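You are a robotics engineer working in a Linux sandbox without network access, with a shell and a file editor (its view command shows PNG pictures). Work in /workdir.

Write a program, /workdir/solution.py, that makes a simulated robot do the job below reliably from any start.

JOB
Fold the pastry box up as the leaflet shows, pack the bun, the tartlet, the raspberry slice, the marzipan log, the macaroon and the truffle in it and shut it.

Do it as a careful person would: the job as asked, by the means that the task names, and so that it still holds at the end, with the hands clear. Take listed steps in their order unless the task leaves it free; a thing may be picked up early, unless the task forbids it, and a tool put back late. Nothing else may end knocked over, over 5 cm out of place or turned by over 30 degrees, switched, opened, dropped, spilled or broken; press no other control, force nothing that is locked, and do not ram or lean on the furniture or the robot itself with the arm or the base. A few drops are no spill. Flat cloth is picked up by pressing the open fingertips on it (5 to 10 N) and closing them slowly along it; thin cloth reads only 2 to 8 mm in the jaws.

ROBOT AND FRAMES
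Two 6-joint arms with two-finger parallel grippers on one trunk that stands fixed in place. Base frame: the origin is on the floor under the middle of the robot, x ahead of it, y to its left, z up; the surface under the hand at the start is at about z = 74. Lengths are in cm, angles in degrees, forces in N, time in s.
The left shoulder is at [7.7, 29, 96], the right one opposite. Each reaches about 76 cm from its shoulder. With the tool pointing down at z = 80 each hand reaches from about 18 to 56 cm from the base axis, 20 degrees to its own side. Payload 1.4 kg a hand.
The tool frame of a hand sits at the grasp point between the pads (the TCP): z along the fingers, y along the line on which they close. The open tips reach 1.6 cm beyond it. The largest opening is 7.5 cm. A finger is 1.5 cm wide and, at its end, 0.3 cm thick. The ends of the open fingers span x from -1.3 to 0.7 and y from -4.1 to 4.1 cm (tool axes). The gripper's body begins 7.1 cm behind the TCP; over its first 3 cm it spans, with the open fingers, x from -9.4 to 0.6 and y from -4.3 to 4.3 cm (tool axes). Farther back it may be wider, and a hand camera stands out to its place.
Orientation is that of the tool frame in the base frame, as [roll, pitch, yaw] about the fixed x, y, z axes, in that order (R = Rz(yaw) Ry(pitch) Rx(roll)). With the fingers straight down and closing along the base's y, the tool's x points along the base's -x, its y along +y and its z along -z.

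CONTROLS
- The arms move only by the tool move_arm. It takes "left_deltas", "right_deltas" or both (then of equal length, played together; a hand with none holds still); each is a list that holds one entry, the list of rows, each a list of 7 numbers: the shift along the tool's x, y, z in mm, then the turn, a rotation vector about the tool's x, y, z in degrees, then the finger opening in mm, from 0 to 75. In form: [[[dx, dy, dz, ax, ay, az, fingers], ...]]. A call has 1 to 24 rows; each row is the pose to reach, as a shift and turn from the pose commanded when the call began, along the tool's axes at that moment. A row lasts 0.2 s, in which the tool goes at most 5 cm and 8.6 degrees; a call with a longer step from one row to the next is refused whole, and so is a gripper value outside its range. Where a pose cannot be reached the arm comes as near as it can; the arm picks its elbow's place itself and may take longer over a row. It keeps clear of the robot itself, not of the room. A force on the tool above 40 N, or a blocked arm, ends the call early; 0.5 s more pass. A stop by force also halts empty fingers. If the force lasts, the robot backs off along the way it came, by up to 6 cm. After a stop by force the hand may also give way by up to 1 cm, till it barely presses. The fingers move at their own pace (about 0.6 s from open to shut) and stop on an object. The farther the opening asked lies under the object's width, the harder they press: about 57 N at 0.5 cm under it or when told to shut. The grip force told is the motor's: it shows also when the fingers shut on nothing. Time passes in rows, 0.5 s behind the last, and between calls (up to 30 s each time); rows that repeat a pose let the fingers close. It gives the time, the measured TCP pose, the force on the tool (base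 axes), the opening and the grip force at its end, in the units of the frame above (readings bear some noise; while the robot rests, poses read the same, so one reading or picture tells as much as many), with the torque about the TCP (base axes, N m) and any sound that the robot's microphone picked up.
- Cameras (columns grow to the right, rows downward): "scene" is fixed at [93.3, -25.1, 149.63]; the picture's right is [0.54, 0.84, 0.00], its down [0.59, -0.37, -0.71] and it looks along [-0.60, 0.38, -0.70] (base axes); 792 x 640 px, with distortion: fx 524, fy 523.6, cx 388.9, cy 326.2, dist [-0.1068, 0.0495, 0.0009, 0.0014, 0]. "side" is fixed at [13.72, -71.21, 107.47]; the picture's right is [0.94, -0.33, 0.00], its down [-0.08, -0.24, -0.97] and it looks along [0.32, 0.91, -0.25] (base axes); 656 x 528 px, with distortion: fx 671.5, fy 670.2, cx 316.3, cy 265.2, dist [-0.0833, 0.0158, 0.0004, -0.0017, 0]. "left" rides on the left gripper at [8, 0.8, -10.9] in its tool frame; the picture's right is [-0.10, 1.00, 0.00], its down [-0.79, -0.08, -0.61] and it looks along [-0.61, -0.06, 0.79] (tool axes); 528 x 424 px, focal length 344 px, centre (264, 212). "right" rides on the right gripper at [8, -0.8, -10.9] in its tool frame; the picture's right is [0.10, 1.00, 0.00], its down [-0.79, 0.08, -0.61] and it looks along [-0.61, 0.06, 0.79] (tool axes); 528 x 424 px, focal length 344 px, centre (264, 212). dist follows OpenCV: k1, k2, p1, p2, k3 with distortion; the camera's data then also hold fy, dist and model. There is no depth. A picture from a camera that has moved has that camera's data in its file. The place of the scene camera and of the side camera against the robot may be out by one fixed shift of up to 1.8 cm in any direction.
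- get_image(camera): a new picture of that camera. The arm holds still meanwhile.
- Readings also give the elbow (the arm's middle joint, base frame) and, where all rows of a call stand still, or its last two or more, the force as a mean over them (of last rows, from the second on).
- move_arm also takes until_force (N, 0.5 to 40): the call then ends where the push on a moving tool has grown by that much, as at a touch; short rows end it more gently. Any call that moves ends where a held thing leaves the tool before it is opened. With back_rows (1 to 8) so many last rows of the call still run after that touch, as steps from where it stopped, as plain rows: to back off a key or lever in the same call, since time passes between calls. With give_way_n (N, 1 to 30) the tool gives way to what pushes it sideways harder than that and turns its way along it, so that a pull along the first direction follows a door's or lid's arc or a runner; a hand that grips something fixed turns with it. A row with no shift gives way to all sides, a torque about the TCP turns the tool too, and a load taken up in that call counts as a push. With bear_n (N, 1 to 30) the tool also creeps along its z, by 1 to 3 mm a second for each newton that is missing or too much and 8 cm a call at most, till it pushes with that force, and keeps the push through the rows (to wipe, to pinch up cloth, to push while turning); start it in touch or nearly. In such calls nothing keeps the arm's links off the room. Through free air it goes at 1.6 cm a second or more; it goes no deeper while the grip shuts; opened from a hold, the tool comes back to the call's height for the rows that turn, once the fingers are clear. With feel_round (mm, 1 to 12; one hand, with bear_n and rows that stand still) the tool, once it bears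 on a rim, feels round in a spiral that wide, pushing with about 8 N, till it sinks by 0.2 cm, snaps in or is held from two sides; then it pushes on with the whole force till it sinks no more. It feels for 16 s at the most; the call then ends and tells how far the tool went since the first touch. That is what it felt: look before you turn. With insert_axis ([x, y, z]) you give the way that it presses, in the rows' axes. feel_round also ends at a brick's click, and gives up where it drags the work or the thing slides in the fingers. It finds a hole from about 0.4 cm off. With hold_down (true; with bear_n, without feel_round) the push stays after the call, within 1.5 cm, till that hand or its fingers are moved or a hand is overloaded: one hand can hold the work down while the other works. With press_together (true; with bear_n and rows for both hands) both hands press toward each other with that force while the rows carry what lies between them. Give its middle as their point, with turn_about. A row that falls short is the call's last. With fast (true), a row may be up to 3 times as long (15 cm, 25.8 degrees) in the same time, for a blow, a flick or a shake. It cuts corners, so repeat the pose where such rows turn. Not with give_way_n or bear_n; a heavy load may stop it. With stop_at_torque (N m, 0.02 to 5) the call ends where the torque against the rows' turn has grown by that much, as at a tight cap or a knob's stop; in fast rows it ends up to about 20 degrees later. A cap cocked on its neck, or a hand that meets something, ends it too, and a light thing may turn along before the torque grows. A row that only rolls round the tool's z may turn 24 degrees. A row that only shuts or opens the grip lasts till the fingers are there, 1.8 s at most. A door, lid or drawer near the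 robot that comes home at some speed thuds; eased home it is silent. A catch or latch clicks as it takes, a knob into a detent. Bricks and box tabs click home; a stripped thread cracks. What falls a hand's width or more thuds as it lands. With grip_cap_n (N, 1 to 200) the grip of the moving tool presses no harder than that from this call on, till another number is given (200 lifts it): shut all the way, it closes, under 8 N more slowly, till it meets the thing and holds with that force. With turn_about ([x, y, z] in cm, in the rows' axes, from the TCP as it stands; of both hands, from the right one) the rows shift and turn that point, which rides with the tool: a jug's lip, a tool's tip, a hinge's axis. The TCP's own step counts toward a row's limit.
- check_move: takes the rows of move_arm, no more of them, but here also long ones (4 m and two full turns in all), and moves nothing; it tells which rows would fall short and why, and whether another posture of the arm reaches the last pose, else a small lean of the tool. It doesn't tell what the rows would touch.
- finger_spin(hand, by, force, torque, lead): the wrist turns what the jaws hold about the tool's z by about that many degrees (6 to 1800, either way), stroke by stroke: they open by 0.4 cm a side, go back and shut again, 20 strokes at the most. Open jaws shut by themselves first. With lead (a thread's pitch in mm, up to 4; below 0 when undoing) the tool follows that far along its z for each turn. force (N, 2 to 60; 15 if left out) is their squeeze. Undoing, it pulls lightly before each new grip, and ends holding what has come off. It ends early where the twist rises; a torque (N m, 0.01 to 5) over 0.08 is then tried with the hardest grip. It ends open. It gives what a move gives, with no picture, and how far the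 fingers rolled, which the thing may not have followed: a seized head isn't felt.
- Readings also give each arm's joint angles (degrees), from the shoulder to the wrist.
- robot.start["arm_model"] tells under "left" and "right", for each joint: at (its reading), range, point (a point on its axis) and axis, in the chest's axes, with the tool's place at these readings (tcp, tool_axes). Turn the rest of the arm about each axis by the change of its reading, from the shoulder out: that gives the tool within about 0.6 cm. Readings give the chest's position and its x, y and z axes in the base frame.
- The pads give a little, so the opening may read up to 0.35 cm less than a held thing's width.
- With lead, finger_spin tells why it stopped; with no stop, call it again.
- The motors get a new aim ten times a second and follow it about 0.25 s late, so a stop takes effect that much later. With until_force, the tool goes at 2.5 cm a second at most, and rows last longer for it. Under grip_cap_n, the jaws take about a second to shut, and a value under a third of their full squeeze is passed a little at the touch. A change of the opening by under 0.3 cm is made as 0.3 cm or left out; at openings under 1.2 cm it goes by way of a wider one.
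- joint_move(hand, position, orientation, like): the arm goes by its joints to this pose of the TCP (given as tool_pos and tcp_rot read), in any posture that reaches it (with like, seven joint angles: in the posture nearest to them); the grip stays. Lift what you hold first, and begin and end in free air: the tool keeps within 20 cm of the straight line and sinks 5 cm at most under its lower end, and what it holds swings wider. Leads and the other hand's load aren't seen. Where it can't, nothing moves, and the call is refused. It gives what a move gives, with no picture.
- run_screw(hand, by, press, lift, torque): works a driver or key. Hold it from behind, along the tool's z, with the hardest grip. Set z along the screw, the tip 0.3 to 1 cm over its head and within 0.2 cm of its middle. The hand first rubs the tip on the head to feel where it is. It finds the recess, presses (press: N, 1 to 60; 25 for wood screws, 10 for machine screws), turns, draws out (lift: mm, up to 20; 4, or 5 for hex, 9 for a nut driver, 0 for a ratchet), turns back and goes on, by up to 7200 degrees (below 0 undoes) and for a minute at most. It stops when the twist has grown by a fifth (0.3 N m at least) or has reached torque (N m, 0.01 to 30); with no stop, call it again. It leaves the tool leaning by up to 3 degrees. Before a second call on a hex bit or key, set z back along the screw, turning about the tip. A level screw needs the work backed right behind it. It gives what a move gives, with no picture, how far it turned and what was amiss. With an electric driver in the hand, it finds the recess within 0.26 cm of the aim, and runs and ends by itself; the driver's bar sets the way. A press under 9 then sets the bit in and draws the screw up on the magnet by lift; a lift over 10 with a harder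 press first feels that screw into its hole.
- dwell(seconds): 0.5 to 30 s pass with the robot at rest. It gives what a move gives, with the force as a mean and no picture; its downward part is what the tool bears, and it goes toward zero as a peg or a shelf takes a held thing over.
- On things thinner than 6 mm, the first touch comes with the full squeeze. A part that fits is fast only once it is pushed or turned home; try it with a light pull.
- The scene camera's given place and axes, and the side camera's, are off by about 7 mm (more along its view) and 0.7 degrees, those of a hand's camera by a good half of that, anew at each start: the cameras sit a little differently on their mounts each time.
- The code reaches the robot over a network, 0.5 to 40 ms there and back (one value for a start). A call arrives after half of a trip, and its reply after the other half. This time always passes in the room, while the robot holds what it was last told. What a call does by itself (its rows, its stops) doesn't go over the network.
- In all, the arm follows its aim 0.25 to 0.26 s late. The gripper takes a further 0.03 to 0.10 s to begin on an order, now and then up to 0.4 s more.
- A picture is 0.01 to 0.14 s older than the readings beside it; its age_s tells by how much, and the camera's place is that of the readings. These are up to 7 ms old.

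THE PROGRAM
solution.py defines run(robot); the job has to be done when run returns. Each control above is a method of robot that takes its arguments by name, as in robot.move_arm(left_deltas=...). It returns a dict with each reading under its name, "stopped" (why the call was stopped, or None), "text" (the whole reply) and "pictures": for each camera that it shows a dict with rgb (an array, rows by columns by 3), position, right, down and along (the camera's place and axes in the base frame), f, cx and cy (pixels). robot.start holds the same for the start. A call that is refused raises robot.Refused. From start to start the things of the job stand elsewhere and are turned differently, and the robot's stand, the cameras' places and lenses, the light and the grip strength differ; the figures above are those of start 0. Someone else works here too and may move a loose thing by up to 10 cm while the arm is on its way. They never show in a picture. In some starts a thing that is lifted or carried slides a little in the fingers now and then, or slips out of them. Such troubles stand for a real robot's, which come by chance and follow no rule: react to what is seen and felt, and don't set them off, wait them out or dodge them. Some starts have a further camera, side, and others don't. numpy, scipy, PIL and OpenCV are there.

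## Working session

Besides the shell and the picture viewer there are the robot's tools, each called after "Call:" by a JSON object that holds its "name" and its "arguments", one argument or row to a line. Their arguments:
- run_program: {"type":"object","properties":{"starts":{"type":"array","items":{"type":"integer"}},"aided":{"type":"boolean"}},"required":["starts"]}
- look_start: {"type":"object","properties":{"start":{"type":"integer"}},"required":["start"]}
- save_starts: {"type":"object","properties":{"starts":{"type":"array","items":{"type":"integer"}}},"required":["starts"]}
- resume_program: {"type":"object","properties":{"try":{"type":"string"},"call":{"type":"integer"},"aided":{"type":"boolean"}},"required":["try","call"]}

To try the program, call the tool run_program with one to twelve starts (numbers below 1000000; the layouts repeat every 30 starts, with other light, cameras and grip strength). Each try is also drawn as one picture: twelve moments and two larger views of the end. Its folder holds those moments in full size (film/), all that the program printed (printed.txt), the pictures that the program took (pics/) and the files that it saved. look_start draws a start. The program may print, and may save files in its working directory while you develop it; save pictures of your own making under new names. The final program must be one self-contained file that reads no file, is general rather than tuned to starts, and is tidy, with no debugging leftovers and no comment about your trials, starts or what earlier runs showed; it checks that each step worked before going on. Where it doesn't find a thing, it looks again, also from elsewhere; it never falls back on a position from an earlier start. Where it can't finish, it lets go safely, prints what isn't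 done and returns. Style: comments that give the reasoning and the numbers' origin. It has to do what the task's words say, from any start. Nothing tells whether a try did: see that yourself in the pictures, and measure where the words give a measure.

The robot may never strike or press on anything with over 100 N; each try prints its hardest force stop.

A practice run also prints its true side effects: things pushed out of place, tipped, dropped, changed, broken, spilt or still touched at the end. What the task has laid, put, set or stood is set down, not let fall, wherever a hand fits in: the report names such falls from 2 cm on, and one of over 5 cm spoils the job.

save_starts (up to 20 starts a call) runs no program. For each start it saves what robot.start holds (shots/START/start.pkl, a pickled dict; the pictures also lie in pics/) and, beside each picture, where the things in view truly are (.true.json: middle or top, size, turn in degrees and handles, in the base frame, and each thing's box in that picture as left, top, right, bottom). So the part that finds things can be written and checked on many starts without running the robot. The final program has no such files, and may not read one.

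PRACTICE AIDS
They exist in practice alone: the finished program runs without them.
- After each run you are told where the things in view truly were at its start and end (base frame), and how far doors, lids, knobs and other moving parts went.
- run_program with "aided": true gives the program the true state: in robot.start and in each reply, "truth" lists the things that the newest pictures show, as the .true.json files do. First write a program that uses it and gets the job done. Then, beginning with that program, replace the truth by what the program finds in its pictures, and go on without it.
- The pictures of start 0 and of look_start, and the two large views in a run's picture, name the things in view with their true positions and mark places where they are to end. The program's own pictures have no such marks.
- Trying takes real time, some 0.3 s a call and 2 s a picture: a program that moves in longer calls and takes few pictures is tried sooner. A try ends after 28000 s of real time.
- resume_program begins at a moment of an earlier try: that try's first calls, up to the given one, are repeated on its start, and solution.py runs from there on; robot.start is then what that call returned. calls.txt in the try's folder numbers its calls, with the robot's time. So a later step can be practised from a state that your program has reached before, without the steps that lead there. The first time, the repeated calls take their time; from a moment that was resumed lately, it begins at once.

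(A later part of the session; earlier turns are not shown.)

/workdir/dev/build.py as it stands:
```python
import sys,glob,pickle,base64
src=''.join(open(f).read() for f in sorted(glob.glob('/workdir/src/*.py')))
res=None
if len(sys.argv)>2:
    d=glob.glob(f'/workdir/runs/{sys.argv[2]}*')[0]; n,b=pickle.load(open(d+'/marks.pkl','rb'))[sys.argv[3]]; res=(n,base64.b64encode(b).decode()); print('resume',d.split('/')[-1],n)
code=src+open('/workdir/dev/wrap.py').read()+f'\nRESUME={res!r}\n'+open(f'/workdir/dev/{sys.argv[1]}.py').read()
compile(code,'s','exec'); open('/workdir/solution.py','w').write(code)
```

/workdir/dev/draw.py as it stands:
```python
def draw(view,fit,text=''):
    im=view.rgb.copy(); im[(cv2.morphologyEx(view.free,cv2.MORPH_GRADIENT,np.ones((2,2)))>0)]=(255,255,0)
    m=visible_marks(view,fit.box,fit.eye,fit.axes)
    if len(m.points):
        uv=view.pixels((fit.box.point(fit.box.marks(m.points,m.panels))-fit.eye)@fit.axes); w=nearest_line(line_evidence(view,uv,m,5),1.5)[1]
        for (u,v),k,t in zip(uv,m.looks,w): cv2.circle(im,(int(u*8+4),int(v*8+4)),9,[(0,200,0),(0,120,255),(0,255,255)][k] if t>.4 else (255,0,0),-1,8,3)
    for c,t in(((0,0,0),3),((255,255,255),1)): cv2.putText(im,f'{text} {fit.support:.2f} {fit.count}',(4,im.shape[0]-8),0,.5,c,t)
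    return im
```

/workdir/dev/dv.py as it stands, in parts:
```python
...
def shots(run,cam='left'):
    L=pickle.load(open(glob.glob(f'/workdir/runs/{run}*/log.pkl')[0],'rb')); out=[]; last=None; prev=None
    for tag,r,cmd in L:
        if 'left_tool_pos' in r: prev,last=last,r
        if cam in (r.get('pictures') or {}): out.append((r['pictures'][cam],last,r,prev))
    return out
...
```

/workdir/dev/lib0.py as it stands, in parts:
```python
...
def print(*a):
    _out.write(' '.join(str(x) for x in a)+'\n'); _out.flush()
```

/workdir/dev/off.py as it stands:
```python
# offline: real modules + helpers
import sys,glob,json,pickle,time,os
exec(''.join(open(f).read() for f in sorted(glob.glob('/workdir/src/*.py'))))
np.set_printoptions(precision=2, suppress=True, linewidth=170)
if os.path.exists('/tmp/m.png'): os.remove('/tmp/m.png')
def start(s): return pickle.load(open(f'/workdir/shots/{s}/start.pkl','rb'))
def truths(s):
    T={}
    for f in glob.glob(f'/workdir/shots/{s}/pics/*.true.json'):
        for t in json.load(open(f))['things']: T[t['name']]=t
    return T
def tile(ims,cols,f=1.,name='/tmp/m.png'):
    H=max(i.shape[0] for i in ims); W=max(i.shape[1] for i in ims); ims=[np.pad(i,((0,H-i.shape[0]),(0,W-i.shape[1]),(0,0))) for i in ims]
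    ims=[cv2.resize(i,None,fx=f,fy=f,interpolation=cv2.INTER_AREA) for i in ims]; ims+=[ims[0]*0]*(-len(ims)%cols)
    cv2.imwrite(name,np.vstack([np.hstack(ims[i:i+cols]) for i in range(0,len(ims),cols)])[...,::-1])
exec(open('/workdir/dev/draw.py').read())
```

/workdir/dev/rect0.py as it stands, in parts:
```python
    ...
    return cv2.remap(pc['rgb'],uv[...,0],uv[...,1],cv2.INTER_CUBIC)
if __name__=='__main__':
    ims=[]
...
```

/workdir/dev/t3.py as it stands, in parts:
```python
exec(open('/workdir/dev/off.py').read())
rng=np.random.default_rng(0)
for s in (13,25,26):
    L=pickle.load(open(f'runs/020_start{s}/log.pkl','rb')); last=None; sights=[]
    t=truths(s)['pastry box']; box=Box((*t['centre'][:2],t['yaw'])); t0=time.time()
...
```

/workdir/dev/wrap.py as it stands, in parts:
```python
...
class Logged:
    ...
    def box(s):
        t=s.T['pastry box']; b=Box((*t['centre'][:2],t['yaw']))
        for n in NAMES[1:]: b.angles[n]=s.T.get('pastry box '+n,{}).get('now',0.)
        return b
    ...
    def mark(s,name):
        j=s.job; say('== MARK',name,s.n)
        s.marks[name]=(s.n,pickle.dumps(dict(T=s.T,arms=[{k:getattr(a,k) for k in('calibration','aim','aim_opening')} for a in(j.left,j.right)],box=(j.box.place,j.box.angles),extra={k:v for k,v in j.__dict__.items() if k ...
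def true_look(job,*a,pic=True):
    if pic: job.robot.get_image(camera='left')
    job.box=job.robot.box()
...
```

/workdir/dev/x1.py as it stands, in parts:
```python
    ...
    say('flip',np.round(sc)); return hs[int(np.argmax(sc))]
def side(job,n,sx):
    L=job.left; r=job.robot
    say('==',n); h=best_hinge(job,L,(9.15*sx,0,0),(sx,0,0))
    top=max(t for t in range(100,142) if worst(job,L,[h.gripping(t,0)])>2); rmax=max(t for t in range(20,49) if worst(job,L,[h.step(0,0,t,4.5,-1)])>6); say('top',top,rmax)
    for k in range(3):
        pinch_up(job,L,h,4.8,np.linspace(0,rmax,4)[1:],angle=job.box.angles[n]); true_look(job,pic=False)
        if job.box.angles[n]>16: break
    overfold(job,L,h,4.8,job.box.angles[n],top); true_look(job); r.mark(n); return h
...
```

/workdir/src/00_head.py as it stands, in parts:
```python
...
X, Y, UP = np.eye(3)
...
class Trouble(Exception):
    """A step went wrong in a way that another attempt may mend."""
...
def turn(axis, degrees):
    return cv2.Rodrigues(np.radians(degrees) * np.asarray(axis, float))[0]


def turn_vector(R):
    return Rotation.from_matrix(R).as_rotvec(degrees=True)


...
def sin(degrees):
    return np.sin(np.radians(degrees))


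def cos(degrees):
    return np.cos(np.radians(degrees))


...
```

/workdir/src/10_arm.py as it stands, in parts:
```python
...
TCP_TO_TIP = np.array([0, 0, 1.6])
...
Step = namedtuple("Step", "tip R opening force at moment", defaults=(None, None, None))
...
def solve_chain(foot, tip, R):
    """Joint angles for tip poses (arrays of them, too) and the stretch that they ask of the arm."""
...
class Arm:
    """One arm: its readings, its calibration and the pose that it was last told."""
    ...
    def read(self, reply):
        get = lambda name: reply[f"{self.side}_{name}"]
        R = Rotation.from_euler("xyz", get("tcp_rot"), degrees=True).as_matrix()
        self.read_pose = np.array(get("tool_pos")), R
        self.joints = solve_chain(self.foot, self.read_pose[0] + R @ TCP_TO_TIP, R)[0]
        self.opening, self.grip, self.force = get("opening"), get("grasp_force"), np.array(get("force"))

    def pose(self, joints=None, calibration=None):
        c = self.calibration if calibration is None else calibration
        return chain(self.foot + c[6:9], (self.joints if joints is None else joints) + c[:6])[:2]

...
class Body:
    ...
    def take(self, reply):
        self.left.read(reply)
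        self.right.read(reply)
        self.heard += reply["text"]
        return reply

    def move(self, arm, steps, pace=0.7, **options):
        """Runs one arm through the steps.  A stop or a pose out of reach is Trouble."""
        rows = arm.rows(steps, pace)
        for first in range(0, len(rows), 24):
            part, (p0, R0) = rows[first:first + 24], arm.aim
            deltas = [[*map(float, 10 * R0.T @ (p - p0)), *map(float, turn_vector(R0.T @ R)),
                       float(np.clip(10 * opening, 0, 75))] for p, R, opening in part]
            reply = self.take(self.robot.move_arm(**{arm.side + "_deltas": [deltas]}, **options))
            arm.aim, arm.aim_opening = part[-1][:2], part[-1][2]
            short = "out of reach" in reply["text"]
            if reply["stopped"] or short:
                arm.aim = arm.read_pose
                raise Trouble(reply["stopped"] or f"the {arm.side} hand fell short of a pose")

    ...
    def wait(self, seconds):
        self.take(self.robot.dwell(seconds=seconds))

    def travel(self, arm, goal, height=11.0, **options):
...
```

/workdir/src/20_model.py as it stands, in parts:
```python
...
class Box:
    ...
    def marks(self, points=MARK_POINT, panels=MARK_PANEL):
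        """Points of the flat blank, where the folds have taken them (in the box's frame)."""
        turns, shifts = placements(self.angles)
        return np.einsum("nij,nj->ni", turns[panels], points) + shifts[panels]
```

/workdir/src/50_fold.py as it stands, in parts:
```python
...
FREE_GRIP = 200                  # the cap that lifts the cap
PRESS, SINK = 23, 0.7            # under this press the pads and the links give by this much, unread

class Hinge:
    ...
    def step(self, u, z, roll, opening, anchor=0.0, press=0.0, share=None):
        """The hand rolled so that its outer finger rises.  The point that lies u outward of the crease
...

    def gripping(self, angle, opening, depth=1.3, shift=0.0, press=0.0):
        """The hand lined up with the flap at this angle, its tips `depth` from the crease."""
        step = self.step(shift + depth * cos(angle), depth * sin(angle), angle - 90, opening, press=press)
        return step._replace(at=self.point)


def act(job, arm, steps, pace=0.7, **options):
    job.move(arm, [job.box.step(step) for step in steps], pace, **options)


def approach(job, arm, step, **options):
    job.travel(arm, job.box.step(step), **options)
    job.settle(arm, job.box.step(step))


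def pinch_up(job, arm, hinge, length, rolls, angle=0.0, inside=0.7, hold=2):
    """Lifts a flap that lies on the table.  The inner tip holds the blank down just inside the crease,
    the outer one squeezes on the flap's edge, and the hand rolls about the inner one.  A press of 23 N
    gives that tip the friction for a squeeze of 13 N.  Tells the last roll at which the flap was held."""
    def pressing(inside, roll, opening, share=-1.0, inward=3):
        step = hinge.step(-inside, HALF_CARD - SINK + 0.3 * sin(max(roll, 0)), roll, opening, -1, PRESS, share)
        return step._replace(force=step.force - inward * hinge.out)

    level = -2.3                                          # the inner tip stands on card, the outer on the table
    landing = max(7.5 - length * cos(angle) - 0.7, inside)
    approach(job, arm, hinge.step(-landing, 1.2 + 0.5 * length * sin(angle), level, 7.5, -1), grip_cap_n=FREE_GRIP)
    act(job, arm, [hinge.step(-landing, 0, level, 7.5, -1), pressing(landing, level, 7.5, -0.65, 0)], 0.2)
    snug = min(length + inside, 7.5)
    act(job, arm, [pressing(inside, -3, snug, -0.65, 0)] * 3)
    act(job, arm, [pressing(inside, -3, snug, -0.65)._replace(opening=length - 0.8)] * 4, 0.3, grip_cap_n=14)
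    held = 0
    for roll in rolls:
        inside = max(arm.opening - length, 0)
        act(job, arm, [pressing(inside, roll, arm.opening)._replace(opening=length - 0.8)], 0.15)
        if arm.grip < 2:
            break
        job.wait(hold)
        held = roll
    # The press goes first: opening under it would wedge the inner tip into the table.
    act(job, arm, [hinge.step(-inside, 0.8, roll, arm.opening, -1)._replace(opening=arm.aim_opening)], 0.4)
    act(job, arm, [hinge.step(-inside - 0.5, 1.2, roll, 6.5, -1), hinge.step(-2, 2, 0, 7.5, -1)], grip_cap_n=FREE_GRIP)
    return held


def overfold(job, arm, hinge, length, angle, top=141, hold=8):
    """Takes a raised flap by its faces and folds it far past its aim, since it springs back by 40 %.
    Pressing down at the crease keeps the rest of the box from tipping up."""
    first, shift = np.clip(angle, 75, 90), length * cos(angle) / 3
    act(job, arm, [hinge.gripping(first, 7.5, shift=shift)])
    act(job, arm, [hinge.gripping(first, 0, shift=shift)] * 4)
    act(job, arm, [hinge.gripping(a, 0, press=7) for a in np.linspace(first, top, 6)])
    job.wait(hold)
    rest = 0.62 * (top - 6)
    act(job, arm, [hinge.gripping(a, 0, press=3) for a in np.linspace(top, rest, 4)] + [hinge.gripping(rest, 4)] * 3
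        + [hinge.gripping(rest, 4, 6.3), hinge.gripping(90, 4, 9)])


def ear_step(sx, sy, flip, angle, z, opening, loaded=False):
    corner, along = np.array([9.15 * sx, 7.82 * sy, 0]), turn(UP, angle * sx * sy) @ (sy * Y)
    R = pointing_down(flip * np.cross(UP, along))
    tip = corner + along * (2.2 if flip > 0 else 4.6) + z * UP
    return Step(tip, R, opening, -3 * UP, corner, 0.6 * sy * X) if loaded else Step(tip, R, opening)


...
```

```bash
cd /workdir; cat runs/$(ls runs | tail -1)/out.txt
```

```text
== left side
flip [ -8. -10.]
top 134 45
20 l -10.6,-0.0,1.45 z3,0 o7.50 g0 f0,-0,2 @45.7,24.9,-1.0 t0
21 l -10.9,-0.1,1.05 z2,-0 o7.50 g0 f-4,-0,1
22 l -11.7,0.4,-0.67 z1,1 o7.50 g0 f-2,0,23
23 l -11.8,0.3,-0.72 z2,1 o5.67 g11 f1,1,22
24 l -11.4,0.4,-0.59 z2,1 o5.55 g14 f-4,0,23
25 l -11.1,0.2,0.21 z-15,1 o5.39 g13 f-5,1,22 lS=21
26 l -11.1,0.2,0.21 z-15,1 o5.39 g13 f-5,1,22
27 l -11.3,0.3,0.69 z-29,0 o4.43 g10 f-3,2,18 lS=30 @46.2,24.9,-1.0 t0
28 l -11.2,0.3,0.52 z-29,1 o4.15 g0 f-5,1,21 lS=12
29 l -10.7,0.3,0.86 z-44,0 o4.09 g0 f-9,0,24
30 l -11.3,0.2,1.99 z-45,0 o3.88 g0 f4,-1,-4
31 l -11.9,-0.1,1.93 z-1,-0 o7.47 g0 f2,-0,-0 @46.6,24.9,-1.0 t0
32 l -10.5,-0.0,1.72 z3,-0 o7.47 g0 f-0,-0,3
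33 l -11.0,-0.1,1.38 z2,-0 o7.47 g0 f-2,0,-1
34 l -11.7,0.2,-0.66 z1,1 o7.47 g0 f-3,-0,23
35 l -11.7,0.3,-0.75 z2,1 o5.64 g12 f2,-0,22 lFE=1
36 l -11.3,0.3,-0.62 z2,1 o5.52 g12 f-3,0,24
37 l -10.9,0.3,0.18 z-15,0 o5.36 g12 f-6,0,22 lS=33
38 l -11.0,0.2,0.18 z-15,1 o5.33 g11 f-5,1,21
39 l -11.1,0.1,0.67 z-29,1 o4.59 g4 f-3,2,20 lS=46 @47.0,25.0,-1.0 t0
   NOTE 40 ['stopped (left hand): the force on the tool passed its limit at 40 N (the readings are from after the stop); the commanded pose is now the measured one']
40 l -11.8,0.1,1.40 z-31,0 o4.28 g0 f-3,2,28 lS=19
41 l -10.9,0.0,1.06 z-41,0 o3.91 g0 f-6,3,13
   NOTE 42 ['left hand out of reach, approached as far as the arm can: row 5 (row 5: joint 4 at its end (1 is at the shoulder); short by 1.4 cm and 3.0 degrees)']
42 l -10.9,-0.4,2.33 z-43,-1 o3.97 g0 f-1,0,-0
 slide(job,L,h,[np.array([37,29,0.])]); true_look(job)
  File "solution.py", line 822, in side
    pinch_up(job,L,h,4.8,np.linspace(0,rmax,4)[1:],angle=job.box.angles[n]); true_look(job,pic=False)
    ~~~~~~~~^^^^^^^^^^^^^^^^^^^^^^^^^^^^^^^^^^^^^^^^^^^^^^^^^^^^^^^^^^^^^^^
  File "solution.py", line 701, in pinch_up
    act(job, arm, [hinge.step(-inside, 0.8, roll, arm.opening, -1)._replace(opening=arm.aim_opening)], 0.4)
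    ~~~^^^^^^^^^^^^^^^^^^^^^^^^^^^^^^^^^^^^^^^^^^^^^^^^^^^^^^^^^^^^^^^^^^^^^^^^^^^^^^^^^^^^^^^^^^^^^^^^^^^^
  File "solution.py", line 669, in act
    job.move(arm, [job.box.step(step) for step in steps], pace, **options)
    ~~~~~~~~^^^^^^^^^^^^^^^^^^^^^^^^^^^^^^^^^^^^^^^^^^^^^^^^^^^^^^^^^^^^^^
  File "solution.py", line 221, in move
    raise Trouble(reply["stopped"] or f"the {arm.side} hand fell short of a pose")
<run_path>.Trouble: the left hand fell short of a pose
```

```bash
cd /workdir; python - <<'E'
s=open('src/50_fold.py').read()
s=s.replace('inward=3','inward=6').replace('grip_cap_n=14','grip_cap_n=12').replace('PRESS, SINK = 23, 0.7 ','PRESS, SINK = 22, 0.7 ')
s=s.replace('''    first, shift = np.clip(angle, 75, 90), length * cos(angle) / 3
    act(job, arm, [hinge.gripping(first, 7.5, shift=shift)])
    act(job, arm, [hinge.gripping(first, 0, shift=shift)] * 4)
    act(job, arm, [hinge.gripping(a, 0, press=7) for a in np.linspace(first, top, 6)])
''','''    lean, outside = np.clip(angle - 40, -20, 0), length * cos(angle) + 1
    act(job, arm, [hinge.step(outside, 1.5, lean, 7, 1), hinge.step(outside, 0.1, lean, 7, 1)])
    act(job, arm, [hinge.step(0.6 + (outside - 0.6) * k, 0.6 - 0.5 * k, lean, 7 * k, 1) for k in np.linspace(0.9, 0, 10)])
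    act(job, arm, [hinge.gripping(a, 0, 0.8, press=7) for a in np.linspace(90 + lean, top, 6)])
''').replace("hinge.gripping(a, 0, press=3) for a in np.linspace(top, rest, 4)] + [hinge.gripping(rest, 4)] * 3","hinge.gripping(a, 0, 0.8, press=3) for a in np.linspace(top, rest, 4)] + [hinge.gripping(rest, 4)] * 3")
open('src/50_fold.py','w').write(s)
s=open('src/10_arm.py').read()
s=s.replace('''        self.take(self.robot.dwell(seconds=seconds))
''','''        reply = self.take(self.robot.dwell(seconds=seconds))
        if reply["stopped"]:
            for arm in (self.left, self.right):
                if arm.side in reply["stopped"]:
                    arm.aim = arm.read_pose
            raise Trouble(reply["stopped"])
''')
open('src/10_arm.py','w').write(s)
s=open('dev/x1.py').read()
s=s.replace('range(20,49)','range(20,33)').replace('''        pinch_up(job,L,h,4.8,np.linspace(0,rmax,4)[1:],angle=job.box.angles[n]); true_look(job,pic=False)
''','''        try: pinch_up(job,L,h,4.8,np.linspace(0,rmax,4)[1:]+[1,1,0],angle=job.box.angles[n])
        except Trouble: rise(job,L)
        true_look(job,pic=False)
''').replace('def side(','''def rise(job,arm):
    p,R=arm.pose(); job.move(arm,[Step(p+UP,R,arm.aim_opening),Step(p+3*UP,R,7.5)],grip_cap_n=200)
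def side(''')
open('dev/x1.py','w').write(s)
E
python dev/build.py x1 021 cal
```

```text
resume 021_start13 19
```

Call:
{"name": "resume_program", "arguments": {
  "try": "021_start13",
  "call": 19,
  "aided": true
}}

```text
start 13: the program ran to its end; ended at 70 s after 16 calls; force stops 0; side effects: none; picture: runs/027_start13/film.png
truly, at the start (base frame, cm): pastry box middle [45.7, 24.9, 74.1], turned -1.0 degrees; bun middle [53.2, -25.6, 75.8], turned 120.0 degrees; pastry box inside top [45.7, 25.0, 74.3], turned -1.0 degrees; tartlet middle [48.4, -17.3, 75.6], turned 120.0 degrees; raspberry slice middle [60.6, -21.3, 75.7], turned 120.0 degrees; marzipan log middle [55.7, -13.0, 75.9], turned 120.0 degrees; macaroon middle [67.9, -17.0, 75.9], turned 120.0 degrees; truffle middle [63.1, -8.7, 75.9], turned 120.0 degrees; pastry box left front ear middle [33.9, 14.4, 74.1], turned to -0.0 degrees (shut 90.0, open 0.0); pastry box inner wall middle [45.3, 8.9, 74.1], turned to -0.0 degrees (shut 90.0, open 0.0); pastry box wall top middle [45.3, 11.5, 74.1], turned to -0.0 degrees (shut 90.0, open 0.0); pastry box front wall middle [45.4, 14.3, 74.1], turned to -0.0 degrees (shut 90.0, open 0.0); pastry box left side middle [34.1, 25.2, 74.1], turned to 0.0 degrees (shut 90.0, open 0.0); pastry box right front ear middle [57.0, 13.8, 74.1], turned to -0.0 degrees (shut 90.0, open 0.0); pastry box left back ear middle [34.4, 35.7, 74.1], turned to 0.0 degrees (shut 90.0, open 0.0); pastry box right side middle [57.2, 24.6, 74.1], turned to 0.0 degrees (shut 90.0, open 0.0)
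truly, at the end (base frame, cm): pastry box middle [52.0, 24.7, 74.2], turned -1.0 degrees; bun middle [53.2, -25.6, 75.8], turned 120.0 degrees; pastry box inside top [52.0, 24.9, 74.3], turned -1.0 degrees; tartlet middle [48.4, -17.3, 75.6], turned 120.0 degrees; raspberry slice middle [60.6, -21.3, 75.7], turned 120.0 degrees; marzipan log middle [55.7, -13.0, 75.9], turned 120.0 degrees; macaroon middle [67.9, -17.0, 75.9], turned 120.0 degrees; truffle middle [63.1, -8.7, 75.9], turned 120.0 degrees; pastry box left side middle [40.5, 24.8, 74.8], turned to 16.1 degrees (shut 90.0, open 0.0); pastry box left back ear middle [40.7, 35.4, 74.8], turned to 0.1 degrees (shut 90.0, open 0.0); pastry box left front ear middle [40.4, 14.1, 74.8], turned to 0.0 degrees (shut 90.0, open 0.0); pastry box back wall middle [52.1, 35.3, 74.2], turned to -0.0 degrees (shut 90.0, open 0.0); pastry box front wall middle [51.9, 14.1, 74.2], turned to 0.2 degrees (shut 90.0, open 0.0); pastry box wall top middle [51.9, 11.4, 74.2], turned to -0.0 degrees (shut 90.0, open 0.0); pastry box left lid wing middle [41.7, 45.8, 74.2], turned to 0.1 degrees (shut 90.0, open 0.0); pastry box inner wall middle [51.8, 8.7, 74.2], turned to -0.0 degrees (shut 90.0, open 0.0)
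truly, parts that move: pastry box left front ear turns from 90 (shut) to 0 (open) degrees: -0 at the start, -0 to -0 on the way, 0 at the end; pastry box inner wall turns from 90 (shut) to 0 (open) degrees: -0 at the start, -0 to -0 on the way, -0 at the end; pastry box wall top turns from 90 (shut) to 0 (open) degrees: -0 at the start, -0 to -0 on the way, -0 at the end; pastry box front wall turns from 90 (shut) to 0 (open) degrees: -0 at the start, -0 to 0.3 on the way, 0.2 at the end; pastry box left side turns from 90 (shut) to 0 (open) degrees: 0 at the start, 0 to 40.8 on the way, 16.1 at the end; pastry box right front ear turns from 90 (shut) to 0 (open) degrees: -0 at the start, -0 to -0 on the way, -0 at the end; pastry box left back ear turns from 90 (shut) to 0 (open) degrees: 0 at the start, 0 to 0.1 on the way, 0.1 at the end; pastry box right side turns from 90 (shut) to 0 (open) degrees: 0 at the start, 0 to 0 on the way, 0 at the end
```

```bash
cd /workdir; cat runs/$(ls runs | tail -1)/out.txt
```

```text
== left side
flip [ -8. -10.]
top 134 32
20 l -10.5,-0.1,1.43 z3,0 o7.50 g0 f0,-0,3 @45.7,24.9,-1.0 t0
21 l -11.0,-0.0,1.11 z2,0 o7.50 g0 f3,-0,-1
22 l -11.7,0.2,-0.65 z1,1 o7.50 g0 f-2,1,22
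23 l -11.8,0.2,-0.69 z2,1 o5.70 g12 f-0,1,21
24 l -11.2,0.3,-0.56 z3,1 o5.64 g9 f-6,1,22
25 l -11.1,0.2,0.11 z-11,1 o5.55 g10 f-8,1,22 lS=17
26 l -11.1,0.2,0.11 z-11,1 o5.55 g10 f-8,1,21
27 l -10.8,0.3,0.54 z-21,0 o5.42 g9 f-9,0,21 lS=30
28 l -10.8,0.2,0.53 z-21,0 o5.42 g9 f-9,1,22
29 l -10.5,0.2,0.92 z-30,0 o5.27 g9 f-7,2,21 lS=41
30 l -10.6,0.2,0.92 z-30,0 o5.27 g8 f-8,1,22
31 l -11.6,0.1,1.95 z-32,-0 o3.94 g0 f1,-1,-0 lS=19 @46.4,24.9,-1.0 t0
32 l -11.6,0.0,1.86 z-1,0 o7.50 g0 f3,-1,-1
33 l -11.3,-0.0,1.35 z20,-0 o7.01 g0 f0,1,5
34 l -12.7,0.1,1.90 z24,-1 o0.59 g45 f-3,1,5 lS=36 @51.2,24.5,-1.0 t0
   NOTE 35 ['stopped in row 7 (left hand): the held thing left the tool; the commanded pose is now the measured one']
35 l -14.8,0.6,-0.33 z-9,1 o0.00 g0 f-0,0,0 lS=16 @52.0,24.7,-1.0 t0
; slide(job,L,h,[np.array([37,29,0.])]); true_look(job)
  File "solution.py", line 833, in side
    overfold(job,L,h,4.8,job.box.angles[n],top); true_look(job); r.mark(n); return h
    ~~~~~~~~^^^^^^^^^^^^^^^^^^^^^^^^^^^^^^^^^^^
  File "solution.py", line 717, in overfold
    act(job, arm, [hinge.gripping(a, 0, 0.8, press=7) for a in np.linspace(90 + lean, top, 6)])
    ~~~^^^^^^^^^^^^^^^^^^^^^^^^^^^^^^^^^^^^^^^^^^^^^^^^^^^^^^^^^^^^^^^^^^^^^^^^^^^^^^^^^^^^^^^^
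  File "solution.py", line 674, in act
    job.move(arm, [job.box.step(step) for step in steps], pace, **options)
    ~~~~~~~~^^^^^^^^^^^^^^^^^^^^^^^^^^^^^^^^^^^^^^^^^^^^^^^^^^^^^^^^^^^^^^
  File "solution.py", line 221, in move
    raise Trouble(reply["stopped"] or f"the {arm.side} hand fell short of a pose")
<run_path>.Trouble: stopped in row 7 (left hand): the held thing left the tool; the commanded pose is now the measured one
```

```bash
cd /workdir; python - <<'E'
s=open('src/50_fold.py').read()
a=s.index('def overfold'); b=s.index('def ear_step')
s=s[:a]+'''def overfold(job, arm, hinge, length, angle, top, lean=25, hold=8):
    """Takes a raised flap by its faces and folds it far past its aim, since it springs back by 40 %.
    Pressing down at the crease keeps the rest of the box from tipping up."""
    lean = np.clip(70 - angle, 0, lean)
    # The outer tip goes as far under the flap as the table lets it.
    overlap = min(length * sin(angle) / cos(lean) - 0.1, length - 1.2)
    u, z = length * cos(angle) - overlap * sin(lean), length * sin(angle) - overlap * cos(lean) - 0.2
    opening = min(overlap * np.tan(np.radians(abs(90 - lean - angle))) + 2.6, 7)
    outside = lambda gap, back: hinge.step(u + gap + back * sin(lean), z + back * cos(lean), -lean, opening, 1)
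    approach(job, arm, outside(0.9, overlap + 1))
    act(job, arm, [outside(0.9, 0), outside(0, 0)], 0.3)
    # The shutting fingers draw the flap into line with them, and the blank slides to suit.
    shift = u - z * np.tan(np.radians(lean)) - opening / 2 / cos(lean)
    job.box.place[:2] += (job.box.R @ hinge.out)[:2] * shift
    depth = length - overlap
    start = (z + opening / 2 * sin(lean)) / cos(lean)
    act(job, arm, [hinge.gripping(90 - lean, 0, start)] * 2 + [hinge.gripping(90 - lean, 0, depth)] * 3)
    if overlap < 2:
        top, hold = min(top, 105), 3                      # too little in hand for the full fold
    act(job, arm, [hinge.gripping(a, 0, depth, press=6) for a in np.linspace(90 - lean, top, 6)], 0.5)
    job.wait(hold)
    rest = 0.62 * (top - 6)
    act(job, arm, [hinge.gripping(a, 0, depth, press=3) for a in np.linspace(top, rest + 10, 4)]
        + [hinge.gripping(rest + 10, 4, depth)] * 2 + [hinge.gripping(rest + 10, 4, length + 1.5), hinge.gripping(90, 4, 8)])


'''+s[b:]
s=s.replace('depth=1.3, shift=0.0, press=0.0','depth=1.3, press=0.0').replace('shift + depth * cos','depth * cos')
open('src/50_fold.py','w').write(s)
s=open('dev/x1.py').read()
s=s.replace('''    overfold(job,L,h,4.8,job.box.angles[n],top); true_look(job);''','''    r.mark(n+' pinched')
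    for k in range(3):
        overfold(job,L,h,4.8,job.box.angles[n],top); true_look(job)
        if job.box.angles[n]>72: break
   ''').replace('angles[n]>16','angles[n]>17')
open('dev/x1.py','w').write(s)
E
python dev/build.py x1 021 cal
```

```text
resume 021_start13 19
```

Call:
{"name": "resume_program", "arguments": {
  "try": "021_start13",
  "call": 19,
  "aided": true
}}

```text
start 13: the program ran to its end; ended at 191 s after 71 calls; force stops 0; side effects: none; picture: runs/028_start13/film.png
truly, at the start (base frame, cm): pastry box middle [45.7, 24.9, 74.1], turned -1.0 degrees; bun middle [53.2, -25.6, 75.8], turned 120.0 degrees; pastry box inside top [45.7, 25.0, 74.3], turned -1.0 degrees; tartlet middle [48.4, -17.3, 75.6], turned 120.0 degrees; raspberry slice middle [60.6, -21.3, 75.7], turned 120.0 degrees; marzipan log middle [55.7, -13.0, 75.9], turned 120.0 degrees; macaroon middle [67.9, -17.0, 75.9], turned 120.0 degrees; truffle middle [63.1, -8.7, 75.9], turned 120.0 degrees; pastry box left front ear middle [33.9, 14.4, 74.1], turned to -0.0 degrees (shut 90.0, open 0.0); pastry box inner wall middle [45.3, 8.9, 74.1], turned to -0.0 degrees (shut 90.0, open 0.0); pastry box wall top middle [45.3, 11.5, 74.1], turned to -0.0 degrees (shut 90.0, open 0.0); pastry box front wall middle [45.4, 14.3, 74.1], turned to -0.0 degrees (shut 90.0, open 0.0); pastry box left side middle [34.1, 25.2, 74.1], turned to 0.0 degrees (shut 90.0, open 0.0); pastry box right front ear middle [57.0, 13.8, 74.1], turned to -0.0 degrees (shut 90.0, open 0.0); pastry box left back ear middle [34.4, 35.7, 74.1], turned to 0.0 degrees (shut 90.0, open 0.0); pastry box right side middle [57.2, 24.6, 74.1], turned to 0.0 degrees (shut 90.0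, open 0.0)
truly, at the end (base frame, cm): pastry box middle [37.5, 29.1, 74.1], turned -2.0 degrees; bun middle [53.2, -25.6, 75.8], turned 120.0 degrees; pastry box inside top [37.5, 29.2, 74.3], turned -2.0 degrees; tartlet middle [48.4, -17.3, 75.6], turned 120.0 degrees; raspberry slice middle [60.6, -21.3, 75.7], turned 120.0 degrees; marzipan log middle [55.7, -13.0, 75.9], turned 120.0 degrees; macaroon middle [67.9, -17.0, 75.9], turned 120.0 degrees; truffle middle [63.1, -8.7, 75.9], turned 120.0 degrees; pastry box right side middle [49.0, 28.7, 74.7], turned to 13.1 degrees (shut 90.0, open 0.0); pastry box right back ear middle [49.3, 39.2, 74.7], turned to 0.6 degrees (shut 90.0, open 0.0); pastry box right front ear middle [48.6, 17.9, 74.7], turned to 0.1 degrees (shut 90.0, open 0.0); pastry box back wall middle [37.8, 39.6, 74.2], turned to 0.0 degrees (shut 90.0, open 0.0); pastry box front wall middle [37.1, 18.5, 74.2], turned to 0.3 degrees (shut 90.0, open 0.0); pastry box right lid wing middle [48.7, 49.6, 74.2], turned to 0.2 degrees (shut 90.0, open 0.0); pastry box wall top middle [37.0, 15.8, 74.2], turned to -0.0 degrees (shut 90.0, open 0.0); pastry box inner wall middle [36.9, 13.1, 74.2], turned to -0.1 degrees (shut 90.0, open 0.0)
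truly, parts that move: pastry box left front ear turns from 90 (shut) to 0 (open) degrees: -0 at the start, -0 to 0.3 on the way, 0.2 at the end; pastry box inner wall turns from 90 (shut) to 0 (open) degrees: -0 at the start, -0.1 to -0 on the way, -0.1 at the end; pastry box wall top turns from 90 (shut) to 0 (open) degrees: -0 at the start, -0 to -0 on the way, -0 at the end; pastry box front wall turns from 90 (shut) to 0 (open) degrees: -0 at the start, -0 to 0.8 on the way, 0.3 at the end; pastry box left side turns from 90 (shut) to 0 (open) degrees: 0 at the start, 0 to 123.6 on the way, 70.3 at the end; pastry box right front ear turns from 90 (shut) to 0 (open) degrees: -0 at the start, -0 to 0.2 on the way, 0.1 at the end; pastry box left back ear turns from 90 (shut) to 0 (open) degrees: 0 at the start, 0 to 0.2 on the way, 0.1 at the end; pastry box right side turns from 90 (shut) to 0 (open) degrees: 0 at the start, 0 to 35.6 on the way, 13.1 at the end
```

```bash
cd /workdir; tail -n +13 runs/$(ls runs | tail -1)/out.txt
```

```text
29 l -10.5,0.2,0.88 z-30,0 o5.30 g9 f-8,1,21 lS=41
30 l -10.6,0.2,0.88 z-30,0 o5.30 g9 f-9,1,22
31 l -12.1,0.1,1.94 z-32,0 o4.00 g0 f4,-0,-0 lS=19 @47.1,24.9,-1.0 t0
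32 l -12.3,-0.0,1.94 z-0,-0 o7.44 g0 f5,-0,-2
== MARK left side pinched 32
33 l -12.7,-0.4,3.80 z26,-0 o4.25 g0 f1,-1,4
34 l -13.3,-0.1,3.17 z24,-0 o4.25 g0 f2,1,-5
35 l -11.5,-0.1,0.87 z25,-0 o4.25 g0 f-3,-1,1 @47.4,25.0,-1.0 t0
36 l -11.4,-0.1,3.48 z28,-1 o0.22 g58 f3,1,-2 lS=59 @47.7,24.7,-1.0 t1
37 l -8.7,-0.0,3.52 z-13,-1 o0.19 g58 f-2,1,7 lS=101 @47.0,24.7,-1.0 t0
38 l -8.6,-0.0,3.52 z-13,-1 o0.19 g58 f-2,0,8
39 l -10.8,0.2,8.07 z0,-0 o4.00 g0 f-5,-0,-1 lS=56
41 l -10.7,0.2,5.60 z14,-0 o4.00 g0 f-1,-1,2
42 l -11.1,0.1,5.26 z13,-0 o4.00 g0 f-1,-1,-1
43 l -9.2,0.0,0.75 z14,-0 o4.00 g0 f-3,-0,1
44 l -9.7,0.1,1.03 z14,-0 o0.19 g58 f1,0,-2 lS=76 @48.1,24.6,-1.0 t0
45 l -8.7,0.1,0.54 z-34,-0 o0.22 g58 f-19,2,14 lS=124 @51.1,24.6,-1.0 t0
46 l -8.6,0.1,0.54 z-34,-0 o0.22 g58 f-17,1,15
47 l -10.0,0.1,7.71 z-1,-0 o4.00 g0 f-1,-0,-0 lS=71 @48.0,24.6,-1.0 t0
49 l -9.5,0.1,5.77 z0,-0 o4.00 g0 f-1,1,3
50 l -9.6,0.2,5.46 z0,-0 o4.00 g0 f3,0,-1
51 l -8.9,0.0,0.77 z0,-0 o4.00 g0 f-6,1,2
52 l -9.3,0.1,0.92 z0,-0 o0.19 g58 f1,1,-2 lS=89 @48.6,24.5,-1.0 t0
53 l -8.8,0.2,0.39 z-28,-0 o0.22 g58 f-27,1,16 lS=118 @54.5,24.2,-1.0 t0
54 l -8.8,0.2,0.39 z-28,-0 o0.22 g58 f-24,1,17
55 l -10.0,0.4,7.63 z-0,-0 o4.00 g0 f-0,-1,-2 lS=71 @48.9,24.3,-1.0 t0
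== MARK left side 56
57 l -8.9,0.3,8.20 z0,-0 o4.00 g0 f3,-0,0
58 l -9.3,-0.0,7.96 z-0,-0 o4.00 g0 f3,-0,-1
59 l -9.4,-0.1,1.89 z1,-0 o0.19 g58 f-0,-0,1 lS=89 @49.4,24.2,-2.0 t0
60 l -9.6,-0.0,1.87 z3,-0 o0.19 g58 f6,-1,1 lS=87 @39.1,28.9,-1.0 t0
61 l -11.4,-0.2,8.64 z-0,-1 o3.01 g0 f2,-1,-3 lS=71
== right side
flip [22. 22.]
top 141 32
63 l 11.1,-0.0,1.76 z-2,-0 o7.44 g0 f-2,-0,2
64 l 10.7,0.0,0.98 z-3,-0 o7.44 g0 f-1,-1,-1
65 l 10.9,0.3,-0.83 z-2,1 o7.44 g0 f1,1,21
66 l 11.0,0.3,-0.86 z-3,1 o5.58 g3 f-5,1,21 F=1 rS=1
67 l 10.6,0.3,-1.05 z-4,1 o5.30 g11 f6,1,20
68 l 10.4,0.4,-0.49 z10,1 o4.99 g10 f5,1,21 rS=16
69 l 10.5,0.4,-0.49 z10,1 o4.99 g9 f5,0,21
   NOTE 70 ['stopped in row 5 (left hand): the arm was blocked (hand on something outside); the commanded pose is now the measured one']
70 l 11.0,0.1,0.61 z21,0 o4.15 g0 f-1,1,6 rS=7 @38.7,29.0,-1.0 t0
71 l 10.1,0.1,2.09 z18,1 o7.50 g0 f1,1,-3
72 l 10.2,0.2,0.80 z-4,1 o7.50 g0 f5,1,0
73 l 10.2,0.1,0.69 z-4,1 o7.50 g0 f1,0,1
74 l 10.1,0.3,-0.84 z-4,1 o7.44 g0 f-9,1,25
75 l 11.0,0.4,-0.92 z-3,1 o5.49 g0 f-5,0,24 @38.4,29.0,-1.0 t0
76 l 10.6,0.3,-1.12 z-4,1 o5.15 g10 f6,1,23 rS=8
77 l 10.4,0.5,-0.56 z9,2 o4.93 g13 f4,0,23 rS=23
78 l 10.4,0.5,-0.57 z9,2 o4.93 g13 f6,0,24
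   NOTE 79 ['stopped in row 5 (left hand): the arm was blocked (hand on something outside); the commanded pose is now the measured one']
79 l 11.2,0.2,0.73 z22,1 o4.46 g0 f-1,-1,4 rS=11
80 l 10.2,0.4,2.30 z18,2 o7.47 g0 f-0,-0,-1 @38.1,29.0,-2.0 t0
81 l 10.3,0.3,0.75 z-4,0 o7.47 g0 f-2,-1,1
82 l 10.0,0.2,0.64 z-4,0 o7.47 g0 f-1,-1,2
83 l 10.0,0.2,-0.80 z-4,1 o7.41 g0 f-3,0,25 rS=10
84 l 11.0,0.2,-0.92 z-4,1 o5.46 g0 f-6,0,25
85 l 10.9,0.3,-1.09 z-5,1 o4.56 g9 f3,0,23 rS=11 @37.8,29.0,-2.0 t0
86 l 10.6,0.4,-0.62 z9,1 o4.46 g12 f7,-1,24 rS=25
87 l 10.6,0.4,-0.63 z9,1 o4.46 g12 f7,-0,24
   NOTE 88 ['stopped in row 5 (left hand): the arm was blocked (hand on something outside); the commanded pose is now the measured one']
88 l 11.2,0.2,0.63 z21,1 o4.40 g8 f-0,1,6 rS=36 lS=70
89 l 10.2,0.2,2.03 z18,1 o7.47 g0 f1,-0,-1 rS=13 @37.5,29.1,-2.0 t0
== MARK right side pinched 89
   NOTE 90 ['left hand out of reach, approached as far as the arm can: row 18 (row 18: joint 4 at its end (1 is at the shoulder); short by 0.4 cm and 5.0 degrees)']
90 l 16.4,0.6,8.47 z-9,1 o3.97 g0 f-15,-1,-4
.py", line 864, in main
    side(job,'right side',1); ears(job); job.robot.get_image(camera='scene')
    ~~~~^^^^^^^^^^^^^^^^^^^^
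  File "solution.py", line 848, in side
    overfold(job,L,h,4.8,job.box.angles[n],top); true_look(job)
    ~~~~~~~~^^^^^^^^^^^^^^^^^^^^^^^^^^^^^^^^^^^
  File "solution.py", line 720, in overfold
    approach(job, arm, outside(0.9, overlap + 1))
    ~~~~~~~~^^^^^^^^^^^^^^^^^^^^^^^^^^^^^^^^^^^^^
  File "solution.py", line 678, in approach
    job.travel(arm, job.box.step(step), **options)
    ~~~~~~~~~~^^^^^^^^^^^^^^^^^^^^^^^^^^^^^^^^^^^^
  File "solution.py", line 250, in travel
    self.move(arm, steps + [goal], pace=1, **options)
    ~~~~~~~~~^^^^^^^^^^^^^^^^^^^^^^^^^^^^^^^^^^^^^^^^
  File "solution.py", line 221, in move
    raise Trouble(reply["stopped"] or f"the {arm.side} hand fell short of a pose")
<run_path>.Trouble: the left hand fell short of a pose
```

```bash
cd /workdir; cat > dev/cmds.py <<'E'
exec(open('/workdir/dev/off.py').read())
def replay(run,aim=None,side='left'):
    d=glob.glob(f'/workdir/runs/{run}*')[0]; L=pickle.load(open(d+'/log.pkl','rb')); out={}
    for n,name,k,rep,st,T in L:
        if name=='get_image': continue
        arm=Arm(side,rep); rows=[]
        if name=='move_arm' and side+'_deltas' in k and aim is not None:
            rows=[(aim[0]+aim[1]@np.array(r[:3])/10,aim[1]@turn(r[3:6],1)) for r in k[side+'_deltas'][0]]; aim=rows[-1]
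        if rep['stopped'] or 'out of reach' in rep['text']: aim=arm.read_pose
        out[n]=(arm,rows,rep)
    return out
def aim_at(run,mark): return pickle.loads(pickle.load(open(glob.glob(f'/workdir/runs/{run}*/marks.pkl')[0],'rb'))[mark][1])['arms'][0]['aim']
def Q(arm,p,R): return solve_chain(arm.foot,p+R@TCP_TO_TIP,R)[0]
if __name__=='__main__':
    o=replay(sys.argv[1],aim_at(sys.argv[2],sys.argv[3]))
    for n in map(int,sys.argv[4:]):
        arm,rows,rep=o[n]; print(n,'meas',arm.joints.round(0),'cmd',Q(arm,*rows[-1]).round(0),'off %.1f cm %.1f deg'%(np.linalg.norm(rows[-1][0]-arm.read_pose[0]),np.linalg.norm(turn_vector(rows[-1][1].T@arm.read_pose[1]))),len(rows),rep['left_wrist_torque'])
E
python dev/cmds.py 028 021 cal 25 27 29 37 45 53 65 67 68 70 77 79 90; python - <<'E'
import pickle
s=pickle.load(open('/workdir/shots/13/start.pkl','rb'))
for j in s['arm_model']['left']['joints']: print(j['range'],j['at'])
E
```

```text
25 meas [ -1.  30.  32. -55.   1.  92.] cmd [ -1.  34.  32. -66.   6.  95.] off 4.5 cm 9.3 deg 7 [-0.07, -0.26, -0.07]
27 meas [ -1.  38.  19. -41.   2.  92.] cmd [ -1.  43.  18. -57.   5.  96.] off 7.0 cm 13.9 deg 5 [-0.03, -0.19, -0.05]
29 meas [ -1.  47.   7. -28.   2.  92.] cmd [ -1.  51.   5. -48.   5.  96.] off 9.1 cm 18.3 deg 4 [-0.04, -0.02, -0.07]
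37 meas [ -1.  32.  18. -42.  -0.  92.] cmd [ -1.  34.  19. -44.   2.  92.] off 1.8 cm 2.9 deg 12 [0.02, -0.08, 0.02]
45 meas [ -1.  65. -28.  -9.   1.  92.] cmd [ -2.  70. -28.  -7.   2.  94.] off 3.2 cm 5.6 deg 17 [0.37, -2.13, 0.12]
53 meas [ -2.  68. -35.  -9.   0.  92.] cmd [ -2.  73. -34.  -4.   2.  94.] off 4.9 cm 11.0 deg 11 [0.54, -3.01, 0.35]
65 meas [  4.  50.  -4. -48.   2.  87.] cmd [  4.  56.  -1. -53.   6.  87.] off 5.9 cm 5.7 deg 10 [-0.12, 0.37, -0.01]
67 meas [  4.  51.  -6. -46.   2.  87.] cmd [  4.  58.  -2. -42.   7.  86.] off 9.4 cm 15.6 deg 8 [-0.07, 0.34, -0.08]
68 meas [  4.  40.  16. -70.   1.  86.] cmd [  4.  46.  20. -59.   5.  84.] off 12.3 cm 22.0 deg 6 [0.0, 0.59, -0.03]
70 meas [  5.  33.  29. -87.  -1.  86.] cmd [  5.  41.  34. -72.   4.  83.] off 15.7 cm 28.7 deg 5 [0.02, 0.23, -0.1]
77 meas [  5.  39.  17. -70.   1.  86.] cmd [  5.  45.  22. -60.   5.  84.] off 12.0 cm 21.7 deg 6 [0.04, 0.69, 0.0]
79 meas [  5.  32.  30. -88.  -1.  86.] cmd [  5.  40.  36. -73.   4.  83.] off 15.9 cm 29.0 deg 5 [-0.07, 0.09, -0.03]
90 meas [  3.  61. -46. -10.   3.  87.] cmd [  3.  85. -76.  12.   3.  88.] off 7.4 cm 16.2 deg 23 [0.06, -0.91, -0.05]Traceback (most recent call last):
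  File "<stdin>", line 3, in <module>
KeyError: 'joints'
```

View /workdir/runs/028_start13/film.png

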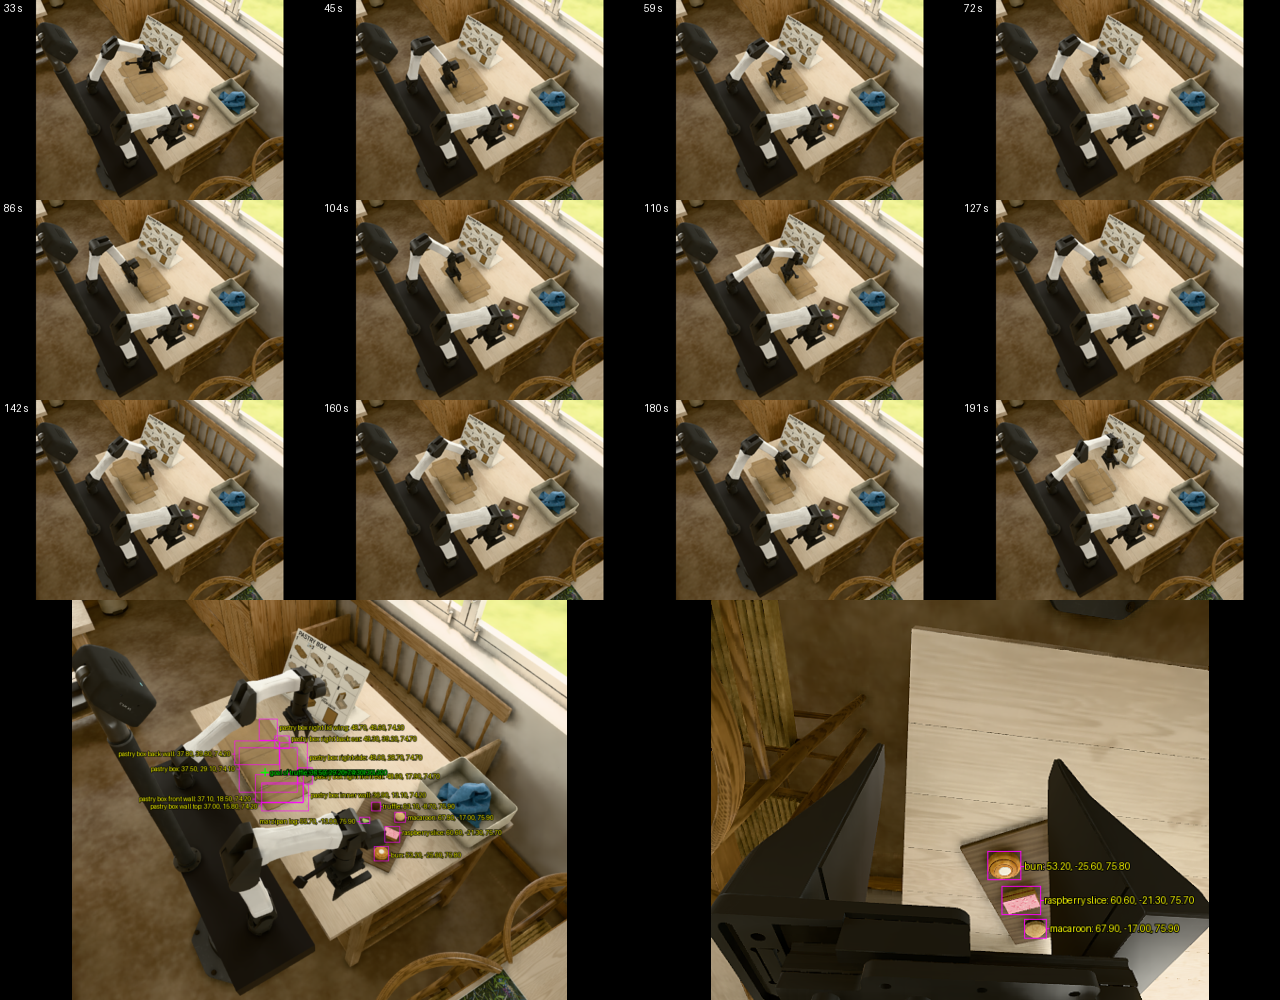

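```bash
cd /workdir; python - <<'E'
import pickle,glob
exec(open('/workdir/dev/off.py').read())
s=start(13); m=s['arm_model']['left']; print(m if not isinstance(m,dict) else {k:v for k,v in m.items()})
for d in sorted(glob.glob('runs/0*')):
    try: L=pickle.load(open(d+'/log.pkl','rb'))
    except: continue
    Qs=[]
    for e in L:
        rep=e[1] if len(e)==3 else e[3]
        if 'left_tool_pos' in rep: a=Arm('left',rep); Qs.append([*a.joints,*a.force])
    Qs=np.array(Qs); i=Qs[:,3].argmax()
    if Qs[i,3]>-16: print(d,Qs[i].round(0))
E
```

```text
{'at': [35.21, 22.93, 0.0, 82.76, 73.64, 89.71, 34.99], 'range': [[-148.0, 173.0], [-88.0, 118.0], [0.0, 0.0], [2.0, 175.0], [-88.0, 88.0], [2.0, 178.0], [-118.0, 118.0]], 'point': [[6.0, 30.0, -4.09], [7.63, 28.84, 0.0], [7.63, 28.84, 0.0], [16.04, 22.91, 24.31], [36.63, 8.38, 23.47], [39.93, 6.05, 16.11], [36.73, 8.29, 12.54]], 'axis': [[0.0, 0.0, -1.0], [0.5766, 0.8171, 0.0], [0.0, 0.0, 0.0], [0.5766, 0.8171, 0.0], [0.5766, 0.8171, 0.0], [0.817, -0.5765, 0.0117], [-0.0067, 0.0109, 0.9999]], 'slides': [False, False, False, False, False, False, False], 'tcp': [32.42, 8.17, -0.59], 'tool_axes': [[-1.0, 0.0039, -0.0067], [0.0039, 0.9999, -0.0108], [0.0067, -0.0109, -0.9999]]}
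runs/003_start0 [-21.  19.  -4.  -3.  -5.  20.  -2.   1.  -2.]
runs/016_start10 [ 29.  68. -29. -12. -39. -39.  -5.  -6.   8.]
runs/018_start16 [-19.  62.  -1. -10. -17. -76.  -5.   1.   6.]
runs/019_start13 [ -9.  65.  -7.  -7.  -0. -86.   3.  -1.  -1.]
runs/020_start13 [-23.  32. -22.  -9.   0.  67.  -5.   2.  -3.]
runs/020_start25 [ -0.  31. -21. -10.   0. -77.   9.  -1.   3.]
runs/020_start26 [-28.  11.  -3.  -8.  -0.  28.   0.  -0.   0.]
runs/022_start13 [ -1.  61. -15.  -7.   2.  87.   6.  -1.  -3.]
runs/024_start13 [ 28.  61. -22. -13.  18.  66.   3.   2.   0.]
runs/025_start13 [ -1.  60. -13.  -8.   2.  90.   3.  -1.  -2.]
runs/026_start13 [ -1.  60. -14.  -7.  -0.  90.  -1.   0.  -0.]
runs/028_start13 [ -1.  65. -28.  -9.   1.  92. -19.   2.  14.]
```

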